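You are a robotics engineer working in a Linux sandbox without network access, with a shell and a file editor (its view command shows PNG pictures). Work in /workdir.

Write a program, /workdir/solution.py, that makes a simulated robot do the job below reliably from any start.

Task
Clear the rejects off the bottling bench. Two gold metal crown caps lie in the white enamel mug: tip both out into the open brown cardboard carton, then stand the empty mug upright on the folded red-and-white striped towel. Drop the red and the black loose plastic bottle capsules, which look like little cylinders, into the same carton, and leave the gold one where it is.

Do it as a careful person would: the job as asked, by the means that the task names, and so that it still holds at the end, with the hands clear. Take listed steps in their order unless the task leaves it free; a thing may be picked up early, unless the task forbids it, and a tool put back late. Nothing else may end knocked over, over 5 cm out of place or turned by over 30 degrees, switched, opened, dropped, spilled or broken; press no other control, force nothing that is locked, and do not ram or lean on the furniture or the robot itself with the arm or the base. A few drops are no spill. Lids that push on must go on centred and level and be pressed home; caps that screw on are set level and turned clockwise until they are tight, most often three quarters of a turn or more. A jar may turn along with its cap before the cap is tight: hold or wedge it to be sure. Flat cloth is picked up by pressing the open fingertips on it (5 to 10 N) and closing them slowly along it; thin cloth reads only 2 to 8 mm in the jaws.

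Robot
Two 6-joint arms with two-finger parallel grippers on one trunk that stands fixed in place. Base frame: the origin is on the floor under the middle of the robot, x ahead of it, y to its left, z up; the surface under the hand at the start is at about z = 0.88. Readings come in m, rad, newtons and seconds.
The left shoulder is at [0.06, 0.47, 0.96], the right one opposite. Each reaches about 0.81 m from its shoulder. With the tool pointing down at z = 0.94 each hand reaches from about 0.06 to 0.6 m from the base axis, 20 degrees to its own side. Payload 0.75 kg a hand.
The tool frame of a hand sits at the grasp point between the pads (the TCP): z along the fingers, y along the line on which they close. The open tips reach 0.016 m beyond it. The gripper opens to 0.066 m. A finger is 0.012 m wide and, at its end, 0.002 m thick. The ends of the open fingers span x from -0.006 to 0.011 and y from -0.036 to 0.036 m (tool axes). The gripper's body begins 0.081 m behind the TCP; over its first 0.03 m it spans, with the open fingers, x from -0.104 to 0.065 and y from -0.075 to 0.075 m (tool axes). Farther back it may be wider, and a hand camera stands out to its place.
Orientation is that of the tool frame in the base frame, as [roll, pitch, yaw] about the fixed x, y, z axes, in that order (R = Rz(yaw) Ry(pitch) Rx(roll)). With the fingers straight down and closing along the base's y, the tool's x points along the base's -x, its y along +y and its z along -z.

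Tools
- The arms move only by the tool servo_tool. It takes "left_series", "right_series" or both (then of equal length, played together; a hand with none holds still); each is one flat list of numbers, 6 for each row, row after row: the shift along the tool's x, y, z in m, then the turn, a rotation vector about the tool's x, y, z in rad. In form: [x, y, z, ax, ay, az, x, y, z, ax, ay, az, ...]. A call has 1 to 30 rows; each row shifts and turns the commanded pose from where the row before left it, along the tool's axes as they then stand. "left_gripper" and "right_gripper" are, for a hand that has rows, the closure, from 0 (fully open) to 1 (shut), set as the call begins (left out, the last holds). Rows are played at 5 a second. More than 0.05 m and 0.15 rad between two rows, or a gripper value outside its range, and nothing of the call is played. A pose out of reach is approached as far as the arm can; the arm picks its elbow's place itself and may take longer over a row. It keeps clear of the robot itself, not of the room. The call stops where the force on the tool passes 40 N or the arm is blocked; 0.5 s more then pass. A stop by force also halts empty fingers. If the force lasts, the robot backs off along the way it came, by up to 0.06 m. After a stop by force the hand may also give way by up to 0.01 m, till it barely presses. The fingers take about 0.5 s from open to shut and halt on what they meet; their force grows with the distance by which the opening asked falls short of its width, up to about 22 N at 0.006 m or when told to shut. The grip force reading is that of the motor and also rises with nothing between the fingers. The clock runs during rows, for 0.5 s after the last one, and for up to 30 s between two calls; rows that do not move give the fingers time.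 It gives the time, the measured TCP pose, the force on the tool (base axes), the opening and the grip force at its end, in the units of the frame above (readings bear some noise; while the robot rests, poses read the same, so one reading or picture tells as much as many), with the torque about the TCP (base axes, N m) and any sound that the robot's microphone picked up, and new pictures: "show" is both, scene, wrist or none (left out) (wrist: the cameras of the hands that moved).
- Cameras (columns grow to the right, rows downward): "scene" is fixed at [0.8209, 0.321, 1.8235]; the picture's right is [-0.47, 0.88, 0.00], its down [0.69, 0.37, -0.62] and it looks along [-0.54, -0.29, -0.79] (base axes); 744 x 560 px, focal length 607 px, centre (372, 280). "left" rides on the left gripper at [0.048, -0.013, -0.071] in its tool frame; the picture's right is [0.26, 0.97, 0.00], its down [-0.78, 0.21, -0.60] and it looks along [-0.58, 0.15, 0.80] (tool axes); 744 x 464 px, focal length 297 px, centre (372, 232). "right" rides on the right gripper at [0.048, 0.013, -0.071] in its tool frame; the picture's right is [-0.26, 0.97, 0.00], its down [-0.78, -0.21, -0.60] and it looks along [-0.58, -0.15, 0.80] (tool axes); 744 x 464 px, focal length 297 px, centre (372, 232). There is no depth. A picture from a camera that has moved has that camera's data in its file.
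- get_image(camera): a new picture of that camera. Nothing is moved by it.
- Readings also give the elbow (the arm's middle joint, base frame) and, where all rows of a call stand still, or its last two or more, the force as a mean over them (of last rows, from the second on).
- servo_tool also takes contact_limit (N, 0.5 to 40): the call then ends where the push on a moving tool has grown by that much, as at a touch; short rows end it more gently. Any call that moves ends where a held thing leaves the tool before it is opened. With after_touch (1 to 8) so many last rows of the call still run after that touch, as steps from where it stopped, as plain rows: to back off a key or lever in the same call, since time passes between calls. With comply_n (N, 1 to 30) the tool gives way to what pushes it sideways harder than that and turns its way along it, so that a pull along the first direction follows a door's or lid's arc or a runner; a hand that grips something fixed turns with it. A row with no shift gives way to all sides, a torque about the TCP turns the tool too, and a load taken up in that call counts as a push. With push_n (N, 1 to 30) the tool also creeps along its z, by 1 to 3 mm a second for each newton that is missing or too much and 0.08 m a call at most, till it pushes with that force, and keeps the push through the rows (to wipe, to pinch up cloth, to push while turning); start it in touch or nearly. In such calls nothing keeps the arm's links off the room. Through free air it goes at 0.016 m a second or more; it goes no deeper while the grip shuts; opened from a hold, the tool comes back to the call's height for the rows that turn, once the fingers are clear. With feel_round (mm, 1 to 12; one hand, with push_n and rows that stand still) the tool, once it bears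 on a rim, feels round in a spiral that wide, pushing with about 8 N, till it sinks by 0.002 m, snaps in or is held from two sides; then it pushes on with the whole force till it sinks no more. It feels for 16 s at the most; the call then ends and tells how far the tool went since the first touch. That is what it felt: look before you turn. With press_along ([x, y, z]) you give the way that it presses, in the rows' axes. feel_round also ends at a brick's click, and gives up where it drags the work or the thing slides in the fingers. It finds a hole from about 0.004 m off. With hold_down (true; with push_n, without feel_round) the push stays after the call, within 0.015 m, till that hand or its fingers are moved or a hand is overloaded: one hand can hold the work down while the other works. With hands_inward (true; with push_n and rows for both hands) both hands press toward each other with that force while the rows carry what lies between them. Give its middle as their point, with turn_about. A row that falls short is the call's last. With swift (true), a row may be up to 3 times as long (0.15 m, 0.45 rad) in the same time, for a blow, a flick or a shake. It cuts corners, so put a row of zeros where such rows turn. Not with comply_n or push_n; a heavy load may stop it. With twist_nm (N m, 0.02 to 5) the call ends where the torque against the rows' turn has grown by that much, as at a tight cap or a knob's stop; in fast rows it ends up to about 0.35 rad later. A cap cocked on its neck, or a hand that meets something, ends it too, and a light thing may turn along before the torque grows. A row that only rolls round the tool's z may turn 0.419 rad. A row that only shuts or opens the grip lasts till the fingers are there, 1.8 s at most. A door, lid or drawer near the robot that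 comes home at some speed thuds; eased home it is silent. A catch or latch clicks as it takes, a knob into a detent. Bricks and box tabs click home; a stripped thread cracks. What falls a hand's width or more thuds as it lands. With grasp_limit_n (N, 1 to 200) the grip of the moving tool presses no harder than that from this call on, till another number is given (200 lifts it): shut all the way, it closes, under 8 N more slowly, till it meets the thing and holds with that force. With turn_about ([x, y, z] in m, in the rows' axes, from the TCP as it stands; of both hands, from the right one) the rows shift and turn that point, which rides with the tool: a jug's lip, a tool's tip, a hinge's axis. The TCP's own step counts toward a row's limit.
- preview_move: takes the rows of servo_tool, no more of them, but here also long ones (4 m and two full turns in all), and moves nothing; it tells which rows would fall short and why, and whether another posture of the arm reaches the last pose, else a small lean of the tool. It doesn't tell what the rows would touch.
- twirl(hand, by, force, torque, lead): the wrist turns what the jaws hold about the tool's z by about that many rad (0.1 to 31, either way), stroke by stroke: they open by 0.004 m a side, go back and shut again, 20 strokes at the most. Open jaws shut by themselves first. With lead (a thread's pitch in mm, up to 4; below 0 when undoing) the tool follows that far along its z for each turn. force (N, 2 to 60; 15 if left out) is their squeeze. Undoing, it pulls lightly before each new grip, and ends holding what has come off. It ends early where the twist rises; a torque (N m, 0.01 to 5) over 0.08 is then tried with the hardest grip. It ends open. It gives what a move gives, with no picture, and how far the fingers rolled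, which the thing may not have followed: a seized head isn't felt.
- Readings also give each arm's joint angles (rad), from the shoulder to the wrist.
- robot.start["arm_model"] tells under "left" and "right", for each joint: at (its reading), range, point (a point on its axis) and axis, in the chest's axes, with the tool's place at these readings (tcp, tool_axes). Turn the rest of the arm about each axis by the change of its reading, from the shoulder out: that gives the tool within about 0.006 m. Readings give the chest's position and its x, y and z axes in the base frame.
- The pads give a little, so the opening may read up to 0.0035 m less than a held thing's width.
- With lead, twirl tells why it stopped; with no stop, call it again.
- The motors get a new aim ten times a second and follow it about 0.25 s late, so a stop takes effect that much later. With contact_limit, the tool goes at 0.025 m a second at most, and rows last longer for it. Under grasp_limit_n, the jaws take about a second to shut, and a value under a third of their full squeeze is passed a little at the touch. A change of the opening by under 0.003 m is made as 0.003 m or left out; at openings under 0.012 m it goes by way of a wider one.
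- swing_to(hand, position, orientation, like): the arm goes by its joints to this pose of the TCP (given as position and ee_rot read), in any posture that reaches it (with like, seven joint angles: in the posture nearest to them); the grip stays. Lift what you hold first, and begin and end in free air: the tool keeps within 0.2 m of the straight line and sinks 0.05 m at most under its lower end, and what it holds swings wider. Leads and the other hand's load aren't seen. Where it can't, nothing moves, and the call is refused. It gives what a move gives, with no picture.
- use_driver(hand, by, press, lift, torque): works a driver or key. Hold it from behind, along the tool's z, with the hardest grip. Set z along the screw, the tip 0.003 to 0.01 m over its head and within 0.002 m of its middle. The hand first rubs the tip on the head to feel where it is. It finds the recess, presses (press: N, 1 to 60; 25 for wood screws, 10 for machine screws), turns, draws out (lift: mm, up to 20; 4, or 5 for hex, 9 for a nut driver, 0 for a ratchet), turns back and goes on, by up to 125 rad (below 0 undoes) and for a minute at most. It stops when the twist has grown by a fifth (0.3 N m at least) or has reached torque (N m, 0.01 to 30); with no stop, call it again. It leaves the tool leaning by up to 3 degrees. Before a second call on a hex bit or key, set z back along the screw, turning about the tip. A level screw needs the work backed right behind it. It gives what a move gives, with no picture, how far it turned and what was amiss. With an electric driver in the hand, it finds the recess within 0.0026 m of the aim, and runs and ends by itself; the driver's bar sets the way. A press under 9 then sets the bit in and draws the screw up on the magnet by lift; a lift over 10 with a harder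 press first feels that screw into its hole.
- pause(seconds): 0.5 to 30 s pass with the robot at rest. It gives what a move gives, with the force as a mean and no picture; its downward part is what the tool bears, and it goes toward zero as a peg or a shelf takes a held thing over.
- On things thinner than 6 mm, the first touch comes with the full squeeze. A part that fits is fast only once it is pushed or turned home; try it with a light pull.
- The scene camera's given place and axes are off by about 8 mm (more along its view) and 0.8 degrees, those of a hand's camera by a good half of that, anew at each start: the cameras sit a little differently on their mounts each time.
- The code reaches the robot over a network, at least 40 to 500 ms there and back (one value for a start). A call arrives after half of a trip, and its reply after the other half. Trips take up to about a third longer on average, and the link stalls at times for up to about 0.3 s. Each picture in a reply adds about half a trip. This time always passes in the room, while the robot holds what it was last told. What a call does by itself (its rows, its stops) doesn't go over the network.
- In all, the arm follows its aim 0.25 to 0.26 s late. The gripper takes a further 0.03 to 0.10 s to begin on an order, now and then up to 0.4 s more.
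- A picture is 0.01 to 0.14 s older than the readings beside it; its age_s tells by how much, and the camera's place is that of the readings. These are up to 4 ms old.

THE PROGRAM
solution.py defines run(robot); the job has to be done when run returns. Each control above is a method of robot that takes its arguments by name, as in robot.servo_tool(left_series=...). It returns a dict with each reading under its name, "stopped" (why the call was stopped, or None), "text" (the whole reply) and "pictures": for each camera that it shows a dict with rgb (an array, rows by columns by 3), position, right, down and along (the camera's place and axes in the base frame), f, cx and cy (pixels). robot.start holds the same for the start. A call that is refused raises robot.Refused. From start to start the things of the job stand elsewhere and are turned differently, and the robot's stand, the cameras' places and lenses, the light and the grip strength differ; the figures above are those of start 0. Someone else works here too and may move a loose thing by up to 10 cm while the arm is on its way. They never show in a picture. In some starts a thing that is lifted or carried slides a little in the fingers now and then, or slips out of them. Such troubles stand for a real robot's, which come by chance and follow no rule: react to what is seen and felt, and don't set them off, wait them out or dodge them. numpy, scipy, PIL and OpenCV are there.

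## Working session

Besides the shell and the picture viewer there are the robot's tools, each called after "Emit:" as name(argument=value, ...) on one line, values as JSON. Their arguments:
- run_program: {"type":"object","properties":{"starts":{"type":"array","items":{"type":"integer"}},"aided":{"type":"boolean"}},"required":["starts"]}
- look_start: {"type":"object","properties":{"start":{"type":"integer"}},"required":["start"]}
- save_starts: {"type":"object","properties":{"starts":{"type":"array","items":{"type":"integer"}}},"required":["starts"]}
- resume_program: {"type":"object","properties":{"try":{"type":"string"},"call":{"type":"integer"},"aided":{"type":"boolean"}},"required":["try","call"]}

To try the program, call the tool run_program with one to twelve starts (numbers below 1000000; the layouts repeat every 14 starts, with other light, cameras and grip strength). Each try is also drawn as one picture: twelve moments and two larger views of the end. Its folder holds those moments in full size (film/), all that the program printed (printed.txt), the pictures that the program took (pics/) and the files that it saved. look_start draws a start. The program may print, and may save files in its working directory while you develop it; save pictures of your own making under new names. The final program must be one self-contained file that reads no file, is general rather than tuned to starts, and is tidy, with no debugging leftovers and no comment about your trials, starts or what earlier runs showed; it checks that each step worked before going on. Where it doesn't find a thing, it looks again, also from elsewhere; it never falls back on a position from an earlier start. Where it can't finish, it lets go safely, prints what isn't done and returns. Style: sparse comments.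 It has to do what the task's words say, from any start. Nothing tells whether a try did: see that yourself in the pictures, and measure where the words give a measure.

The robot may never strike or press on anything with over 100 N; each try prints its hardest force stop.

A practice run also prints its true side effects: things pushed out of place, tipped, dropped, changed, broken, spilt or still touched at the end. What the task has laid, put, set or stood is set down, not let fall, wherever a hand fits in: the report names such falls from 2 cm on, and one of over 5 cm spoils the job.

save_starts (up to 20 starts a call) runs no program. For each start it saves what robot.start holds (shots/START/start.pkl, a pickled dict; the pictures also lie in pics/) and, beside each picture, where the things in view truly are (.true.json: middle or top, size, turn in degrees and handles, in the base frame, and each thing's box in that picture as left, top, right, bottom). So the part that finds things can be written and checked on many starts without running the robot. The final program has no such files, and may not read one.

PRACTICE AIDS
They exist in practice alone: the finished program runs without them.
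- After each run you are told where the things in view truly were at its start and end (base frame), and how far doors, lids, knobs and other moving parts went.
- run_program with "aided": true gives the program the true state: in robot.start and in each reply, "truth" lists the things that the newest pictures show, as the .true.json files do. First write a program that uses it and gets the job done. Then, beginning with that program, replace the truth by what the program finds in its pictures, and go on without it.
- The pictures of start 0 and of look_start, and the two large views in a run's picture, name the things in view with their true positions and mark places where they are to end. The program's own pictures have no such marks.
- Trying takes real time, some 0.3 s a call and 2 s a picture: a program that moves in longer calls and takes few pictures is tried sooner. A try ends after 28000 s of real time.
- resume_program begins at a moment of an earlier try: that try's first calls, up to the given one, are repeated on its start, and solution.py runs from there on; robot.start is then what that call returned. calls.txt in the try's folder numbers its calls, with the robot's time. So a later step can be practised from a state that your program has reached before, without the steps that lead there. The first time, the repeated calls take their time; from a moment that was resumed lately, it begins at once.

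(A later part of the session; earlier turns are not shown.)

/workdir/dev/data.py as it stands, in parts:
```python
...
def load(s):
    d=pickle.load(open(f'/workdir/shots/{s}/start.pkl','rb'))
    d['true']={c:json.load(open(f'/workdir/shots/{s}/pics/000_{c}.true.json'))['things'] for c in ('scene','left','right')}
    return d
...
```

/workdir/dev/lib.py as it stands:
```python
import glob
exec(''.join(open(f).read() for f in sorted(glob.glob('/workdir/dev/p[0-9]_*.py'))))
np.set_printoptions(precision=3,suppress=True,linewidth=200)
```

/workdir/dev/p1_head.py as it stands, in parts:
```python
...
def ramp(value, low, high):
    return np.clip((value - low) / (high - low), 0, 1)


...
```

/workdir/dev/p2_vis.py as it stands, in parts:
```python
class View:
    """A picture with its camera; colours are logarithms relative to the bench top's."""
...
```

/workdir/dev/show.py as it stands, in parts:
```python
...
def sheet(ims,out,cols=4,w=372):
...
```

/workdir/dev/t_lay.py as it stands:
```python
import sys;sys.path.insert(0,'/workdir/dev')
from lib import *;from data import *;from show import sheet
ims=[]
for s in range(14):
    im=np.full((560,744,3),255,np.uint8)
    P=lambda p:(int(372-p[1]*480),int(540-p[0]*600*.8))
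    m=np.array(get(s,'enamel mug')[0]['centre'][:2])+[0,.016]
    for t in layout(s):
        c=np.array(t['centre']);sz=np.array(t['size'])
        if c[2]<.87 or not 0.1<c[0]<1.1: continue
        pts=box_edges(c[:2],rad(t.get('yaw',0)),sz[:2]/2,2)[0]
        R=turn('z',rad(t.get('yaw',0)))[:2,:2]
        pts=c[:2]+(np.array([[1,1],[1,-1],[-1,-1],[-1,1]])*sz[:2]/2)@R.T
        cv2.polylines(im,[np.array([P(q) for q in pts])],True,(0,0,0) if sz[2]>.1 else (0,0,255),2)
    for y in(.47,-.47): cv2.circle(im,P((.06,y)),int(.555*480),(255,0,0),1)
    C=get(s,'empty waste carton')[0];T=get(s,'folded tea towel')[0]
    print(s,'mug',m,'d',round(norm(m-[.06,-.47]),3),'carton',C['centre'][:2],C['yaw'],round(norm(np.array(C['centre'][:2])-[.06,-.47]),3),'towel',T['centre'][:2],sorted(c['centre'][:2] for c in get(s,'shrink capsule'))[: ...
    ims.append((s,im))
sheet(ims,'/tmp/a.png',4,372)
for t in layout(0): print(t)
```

View /tmp/a.png

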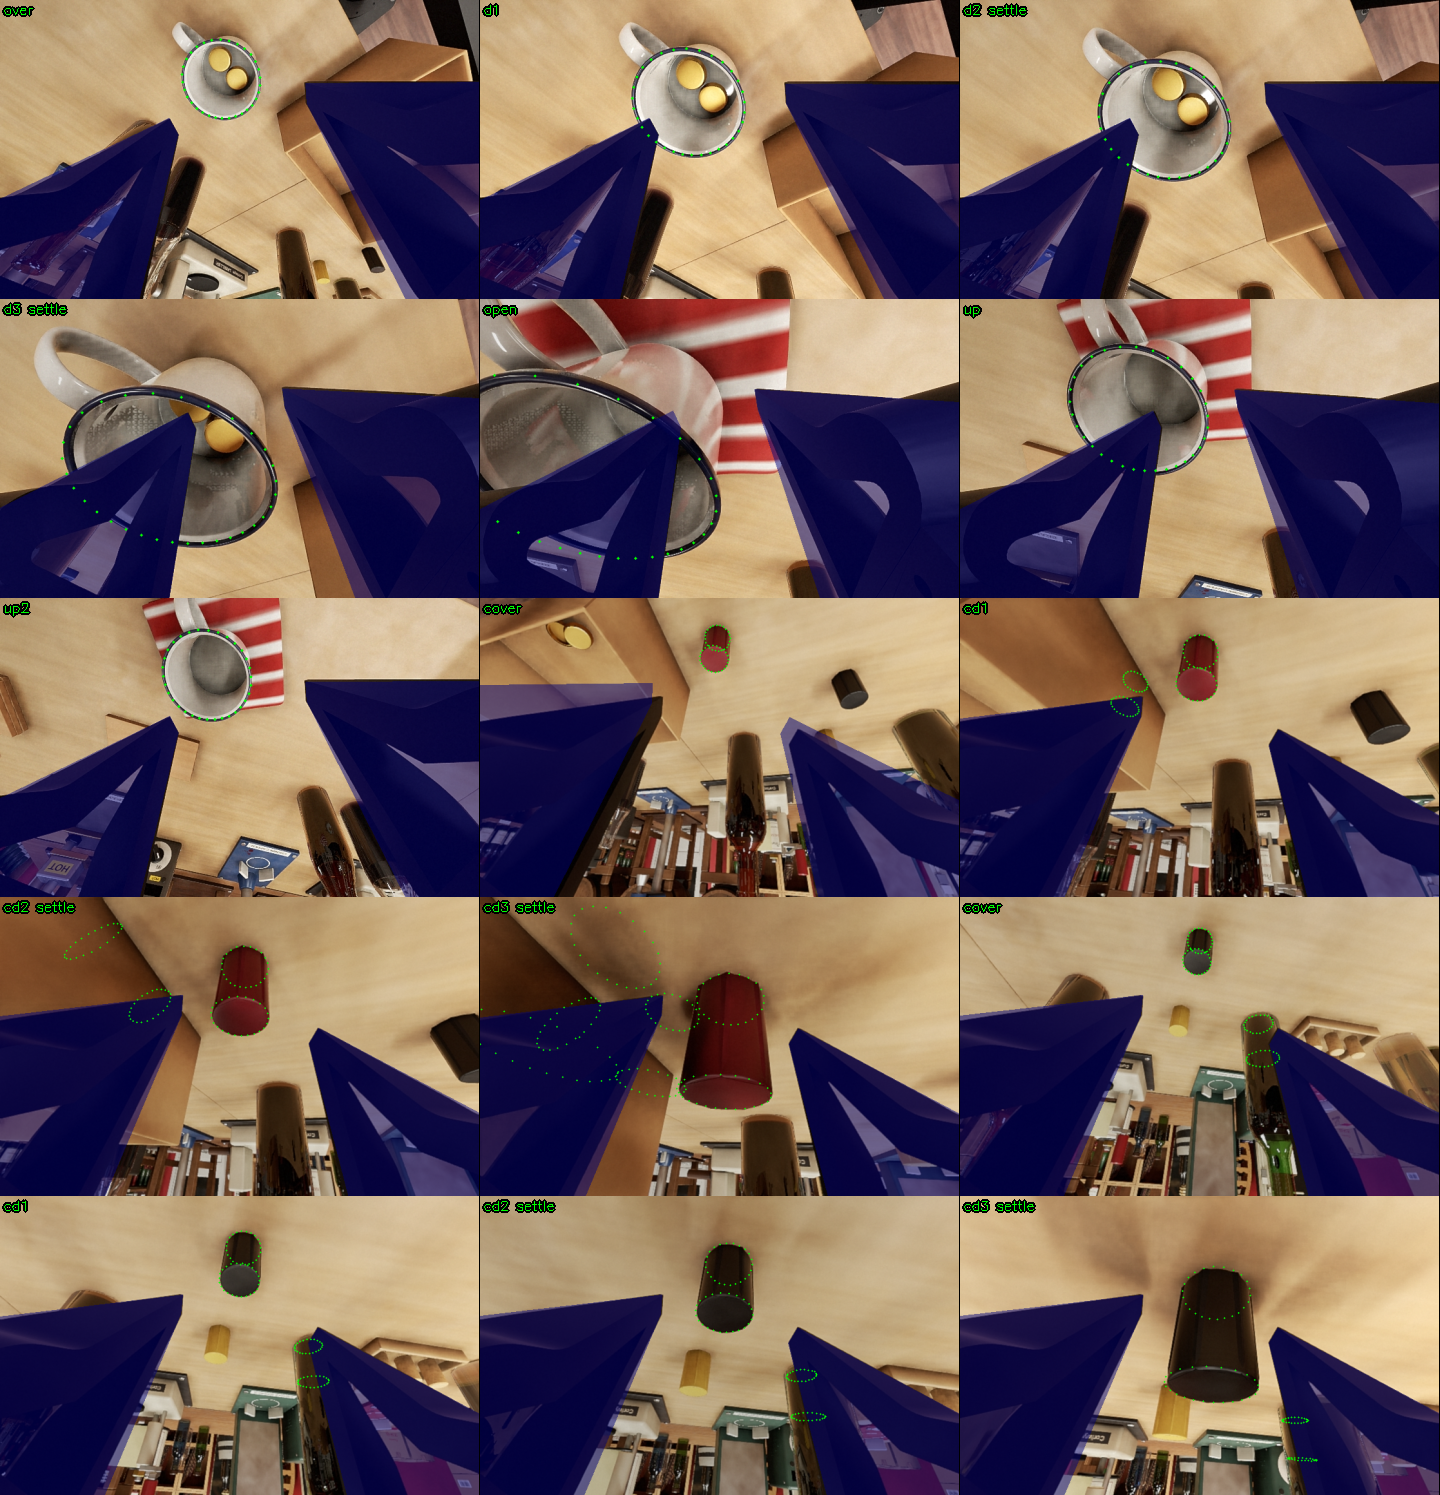

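```bash
cd /workdir; sed -i "s/        c=np.array(t\['centre'\]);sz/        if 'size' not in t: continue\n        c=np.array(t['centre']);sz/" dev/t_lay.py; python3 dev/t_lay.py | tail -n +12 | cut -c1-200
```

```text
11 mug [ 0.4   -0.136] d 0.477 carton [0.375, 0.12] -62.0 0.669 towel [0.41, -0.389] [[0.382, 0.44], [0.451, 0.34]]
12 mug [ 0.45  -0.198] d 0.475 carton [0.392, -0.034] 175.0 0.548 towel [0.453, -0.526] [[0.424, 0.376], [0.5, 0.35]]
13 mug [ 0.4   -0.066] d 0.528 carton [0.434, 0.136] 91.0 0.712 towel [0.343, -0.386] [[0.37, 0.486], [0.4, 0.363]]
{'name': 'enamel mug', 'centre': [0.339, -0.165, 0.92], 'size': [0.118, 0.086, 0.08], 'yaw': -90.0, 'tilt': 0, 'foot_top_z': [0.88, 0.96], 'handles': [[0.339, -0.222, 0.931]], 'box': [615, 0, 744, 104
{'name': 'empty waste carton', 'centre': [0.338, 0.059, 0.935], 'size': [0.24, 0.17, 0.11], 'yaw': -177.0, 'tilt': 0, 'foot_top_z': [0.88, 0.99], 'box': [734, 104, 744, 129]}
{'name': 'crown cap', 'centre': [0.339, -0.133, 0.887], 'size': [0.032, 0.031, 0.007], 'yaw': -90.0, 'tilt': 0, 'foot_top_z': [0.884, 0.891], 'box': [690, 32, 700, 47]}
{'name': 'folded tea towel', 'centre': [0.328, -0.448, 0.888], 'size': [0.158, 0.164, 0.017], 'yaw': -17.0, 'tilt': 0, 'foot_top_z': [0.879, 0.897], 'box': [304, 5, 467, 169]}
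{'name': 'shrink capsule', 'centre': [0.277, 0.397, 0.905], 'size': [0.037, 0.036, 0.05], 'yaw': 156.0, 'tilt': 0, 'foot_top_z': [0.88, 0.93]}
{'name': 'shrink capsule', 'centre': [0.444, 0.337, 0.905], 'size': [0.037, 0.036, 0.05], 'yaw': -2.0, 'tilt': 0, 'foot_top_z': [0.88, 0.93]}
{'name': 'corked bottle', 'centre': [0.529, 0.58, 1.03], 'size': [0.075, 0.075, 0.3], 'yaw': -90.0, 'tilt': 0, 'foot_top_z': [0.88, 1.18]}
{'name': 'shrink capsule', 'centre': [0.529, 0.42, 0.905], 'size': [0.037, 0.036, 0.05], 'yaw': -90.0, 'tilt': 0, 'foot_top_z': [0.88, 0.93]}
{'name': 'corked bottle', 'centre': [0.514, 0.25, 1.03], 'size': [0.075, 0.075, 0.3], 'yaw': -90.0, 'tilt': 0, 'foot_top_z': [0.88, 1.18]}
{'name': 'wooden box lid', 'centre': [0.529, -0.5, 0.885], 'size': [0.16, 0.1, 0.01], 'yaw': -90.0, 'tilt': 0, 'foot_top_z': [0.88, 0.89], 'box': [312, 206, 429, 280]}
{'name': 'new cork', 'centre': [0.521, 0.685, 0.908], 'size': [0.024, 0.023, 0.044], 'yaw': -34.0, 'tilt': 0, 'foot_top_z': [0.886, 0.93]}
{'name': 'juice bottle', 'centre': [0.529, -0.17, 0.995], 'size': [0.062, 0.062, 0.23], 'yaw': -90.0, 'tilt': 0, 'foot_top_z': [0.88, 1.11]}
{'name': 'new cork', 'centre': [0.577, 0.685, 0.908], 'size': [0.024, 0.023, 0.044], 'yaw': 125.0, 'tilt': 0, 'foot_top_z': [0.886, 0.93]}
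{'name': 'crown cap', 'centre': [0.339, -0.167, 0.887], 'size': [0.032, 0.031, 0.007], 'yaw': -90.0, 'tilt': 0, 'foot_top_z': [0.884, 0.891]}
{'name': 'new cork', 'centre': [0.521, 0.73, 0.908], 'size': [0.024, 0.023, 0.044], 'yaw': -87.0, 'tilt': 0, 'foot_top_z': [0.886, 0.93]}
```

View /tmp/a.png

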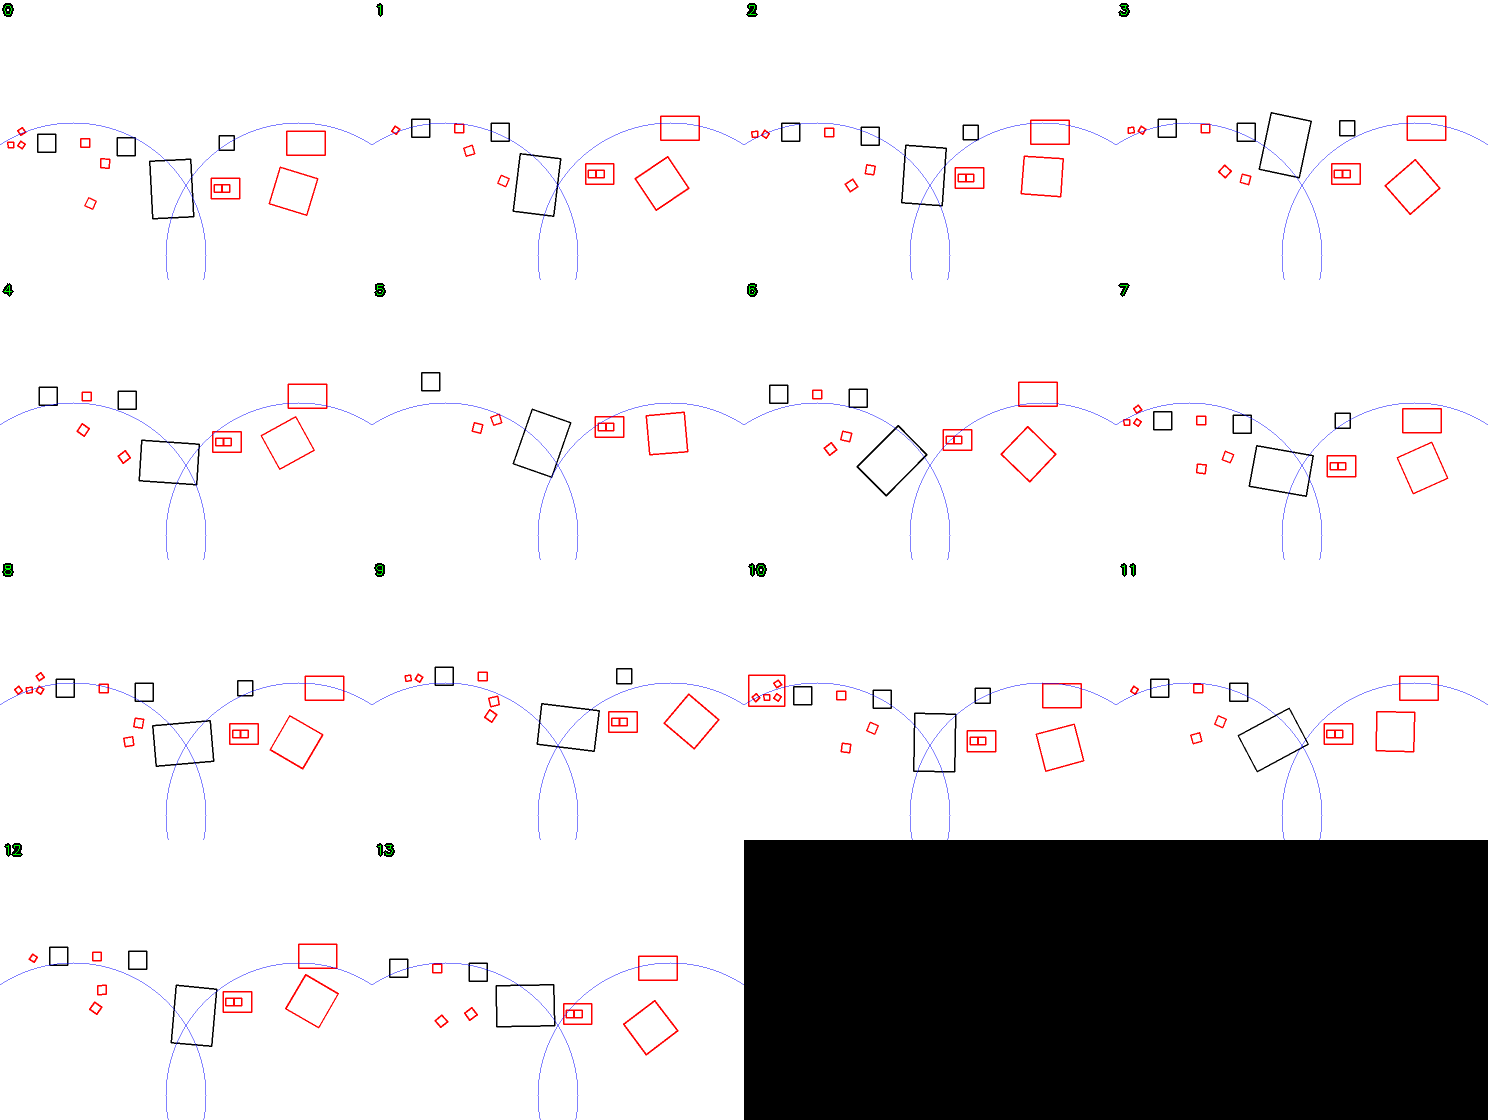

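```bash
cd /workdir; grep -h "out of reach" runs/*/printed.txt | cut -c130-900 | head -5; cat > /tmp/c.py <<'E'
import sys,pickle;sys.path.insert(0,'/workdir/dev')
from lib import *;from data import *
L=pickle.load(open('/workdir/runs/003_start4/log.pkl','rb'))
print(L[0][4]['arm_model']['right'])
for tag,side,cp,cR,o in L:
    for cam,pic in o['pictures'].items():
        if cam=='scene':continue
        v=View(pic);rgb=pic['rgb'].astype(float);b=np.median((rgb/(np.exp(v.colour)*1.06-.06+1e-9))[rgb[...,1]>50],axis=0)
        print(tag,cam,b.round(),'finger',rgb[440,100],rgb[440,700])
print(L[1][4]['text'])
E
python3 /tmp/c.py
```

```text
ght hand out of reach, approached as far as the arm can: row 7 (row 7: joint 5 at its end (1 is at the shoulder); short by 0.012 m and 0.0 rad)']
{'at': [-0.00105, -0.33685, 0.0, 1.58301, 0.00157, 1.89944, 0.00209], 'range': [[-3.05433, 3.05433], [-1.81514, 1.22173], [0.0, 0.0], [0.03491, 3.10669], [-3.05433, 3.05433], [-1.8326, 2.19911], [-3.05433, 3.05433]], 'point': [[0.06, -0.47, -0.048], [0.06, -0.47, 0.0], [0.06, -0.47, 0.0], [0.017, -0.47, 0.3028], [0.2066, -0.4702, 0.3666], [0.3014, -0.4703, 0.3985], [0.3009, -0.4701, 0.2938]], 'axis': [[0.0, 0.0, 1.0], [0.001, 1.0, 0.0], [0.0, 0.0, 0.0], [0.001, 1.0, 0.0], [0.9477, -0.001, 0.319], [0.0005, 1.0, 0.0015], [-0.004, 0.0015, -1.0]], 'slides': [False, False, False, False, False, False, False], 'tcp': [0.3006, -0.47, 0.1988], 'tool_axes': [[-1.0, 0.0035, 0.0032], [0.0035, 1.0, 0.0014], [-0.0032, 0.0015, -1.0]]}
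start right [217. 186. 140.] finger [4. 2. 1.] [13.  7.  5.]
start left [206. 182. 142.] finger [4. 3. 2.] [12.  7.  2.]
over right [209. 179. 134.] finger [71. 38. 19.] [19.  9.  6.]
d1 right [225. 192. 142.] finger [50. 29. 17.] [23. 13.  4.]
d2 settle right [212. 180. 132.] finger [205. 169. 119.] [16.  8.  1.]
d3 settle right [205. 174. 127.] finger [15.  8.  5.] [24. 13.  7.]
grip right [190. 161. 122.] finger [19. 12.  8.] [22. 19. 17.]
lift right [112.  88.  79.] finger [14.  8.  7.] [16. 10.  9.]
c50 right [224. 196. 154.] finger [11.  6.  3.] [12.  6.  3.]
c95 right [213. 186. 141.] finger [15.  7.  3.] [13.  8.  5.]
c105 right [204. 183. 153.] finger [8. 4. 0.] [16. 12.  6.]
c110 right [190. 170. 143.] finger [12.  5.  4.] [13.  7.  5.]
c115 right [211. 187. 158.] finger [13.  4.  2.] [20. 13.  9.]
c120 right [189. 166. 139.] finger [13.  4.  4.] [13.  7.  5.]
c125 right [176. 151. 125.] finger [11.  3.  2.] [14.  8.  5.]
c135 right [180. 150. 121.] finger [18.  8.  6.] [17. 10.  6.]
back right [141. 129. 108.] finger [13.  9.  7.] [19. 15. 12.]
tow right [214. 185. 146.] finger [13.  8.  8.] [28. 23. 20.]
tow2 settle right [220. 190. 146.] finger [13.  6.  6.] [25. 21. 16.]
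dn right [218. 188. 145.] finger [12.  8.  5.] [28. 21. 18.]
dn right [212. 183. 140.] finger [10.  8.  5.] [27. 21. 17.]
dn right [212. 184. 141.] finger [15.  9.  8.] [26. 18. 14.]
dn right [187. 160. 123.] finger [13.  7.  6.] [23. 16. 12.]
dn right [212. 183. 140.] finger [13.  8.  5.] [28. 21. 18.]
dn right [209. 180. 138.] finger [12.  5.  4.] [26. 18. 15.]
dn right [224. 194. 148.] finger [13.  8.  2.] [27. 23. 17.]
dn right [210. 182. 139.] finger [15.  9.  4.] [25. 19. 12.]
dn right [207. 179. 137.] finger [14. 10.  7.] [28. 24. 18.]
dn right [228. 198. 151.] finger [20. 12.  7.] [27. 19. 15.]
open right [215. 184. 137.] finger [14.  7.  5.] [22. 12.  7.]
up right [200. 170. 128.] finger [10.  5.  4.] [21. 13.  7.]
up2 right [203. 174. 132.] finger [96. 90. 80.] [12.  5.  5.]
cover left [202. 175. 131.] finger [2. 2. 2.] [173. 126. 104.]
cd1 left [199. 171. 127.] finger [1. 0. 0.] [156. 133. 113.]
cd2 settle left [194. 168. 125.] finger [1. 1. 0.] [145. 120.  99.]
cd3 settle left [195. 170. 127.] finger [1. 0. 0.] [145. 122. 101.]
cgrip left [214. 186. 140.] finger [44. 41. 37.] [17. 12.  7.]
clift left [199. 170. 123.] finger [48. 46. 41.] [13. 10.  7.]
ccar left [213. 186. 141.] finger [5. 4. 3.] [4. 3. 2.]
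ccar2 left [156. 110.  67.] finger [2. 0. 1.] [7. 5. 3.]
cdrop left [157. 111.  67.] finger [4. 3. 2.] [147. 118.  86.]
cup left [194. 168. 126.] finger [4. 2. 3.] [77. 37. 14.]
cover left [195. 171. 132.] finger [5. 4. 5.] [153. 114.  72.]
cd1 left [201. 177. 135.] finger [6. 4. 3.] [128.  32.  30.]
cd2 settle left [184. 161. 122.] finger [4. 2. 0.] [114.  26.  26.]
cd3 settle left [216. 188. 142.] finger [10.  4.  0.] [138.  36.  34.]
cgrip left [226. 197. 150.] finger [48. 44. 42.] [20. 14.  9.]
clift left [226. 199. 155.] finger [48. 45. 40.] [11.  8.  6.]
ccar left [186. 162. 123.] finger [2. 1. 1.] [5. 3. 1.]
ccar2 left [166. 115.  70.] finger [4. 2. 2.] [9. 4. 5.]
cdrop left [165. 116.  70.] finger [2. 2. 1.] [87. 58. 31.]
cup left [194. 169. 126.] finger [3. 2. 1.] [81. 41. 17.]
clock: 3.4
left_position: [0.3004, 0.4695, 1.1585]
left_ee_rot: [3.142, -0.005, -3.14]
left_ft_force: [1.2, -2.3, -0.3]
left_mean force: [0.27, -0.88, 0.49]
left_ft_torque: [0.09, 0.02, 0.03]
left_opening: 0.066
left_grasp_force: 0.1
left_joint angles: [0.002, -0.337, 0.0, 1.585, 0.0, 1.901, 0.003]
left_elbow: [0.017, 0.47, 1.263]
right_position: [0.412, -0.1509, 1.1051]
right_ee_rot: [-3.138, -0.003, -2.063]
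right_ft_force: [-19.5, -18.0, -14.6]
right_mean force: [-16.85, -15.44, -13.6]
right_ft_torque: [0.37, -0.28, 0.0]
right_opening: 0.066
right_grasp_force: 0.1
right_joint angles: [0.738, 0.503, 0.0, 0.691, -0.005, 1.951, -0.344]
right_elbow: [0.2052, -0.338, 1.1939]
right joints allow a turn about the tool's z of: [3.316, -2.618]
chest position: [-0.0002, -0.0001, 0.9599]
chest axes: [[1.0, 0.0, 0.0], [0.0, 1.0, 0.0], [0.0, 0.0, 1.0]]
```

```bash
cd /workdir; cat > /tmp/g.py <<'E'
import sys,pickle;sys.path.insert(0,'/workdir/dev')
from lib import *;from data import *;from show import sheet
ims=[]
def add(tag,pic):
    v=View(pic)
    g=ramp(v.blue,-.15,-.4)
    ims.append((tag,pic['rgb'][...,::-1].copy()));ims.append((tag,cv2.applyColorMap(np.uint8(255*ramp(-v.blue,-.4,.8)),cv2.COLORMAP_JET)))
L=pickle.load(open('/workdir/runs/003_start4/log.pkl','rb'))
for tag,side,cp,cR,o in L:
    if tag in('over','lift','c95','c125','up2','cup') : add(tag,o['pictures'][side])
for s in (0,1,7,10,57): add(s,load(s)['pictures']['left'])
sheet(ims,'/tmp/a.png',4,372)
E
python3 /tmp/g.py
```

```text
(no output)
```

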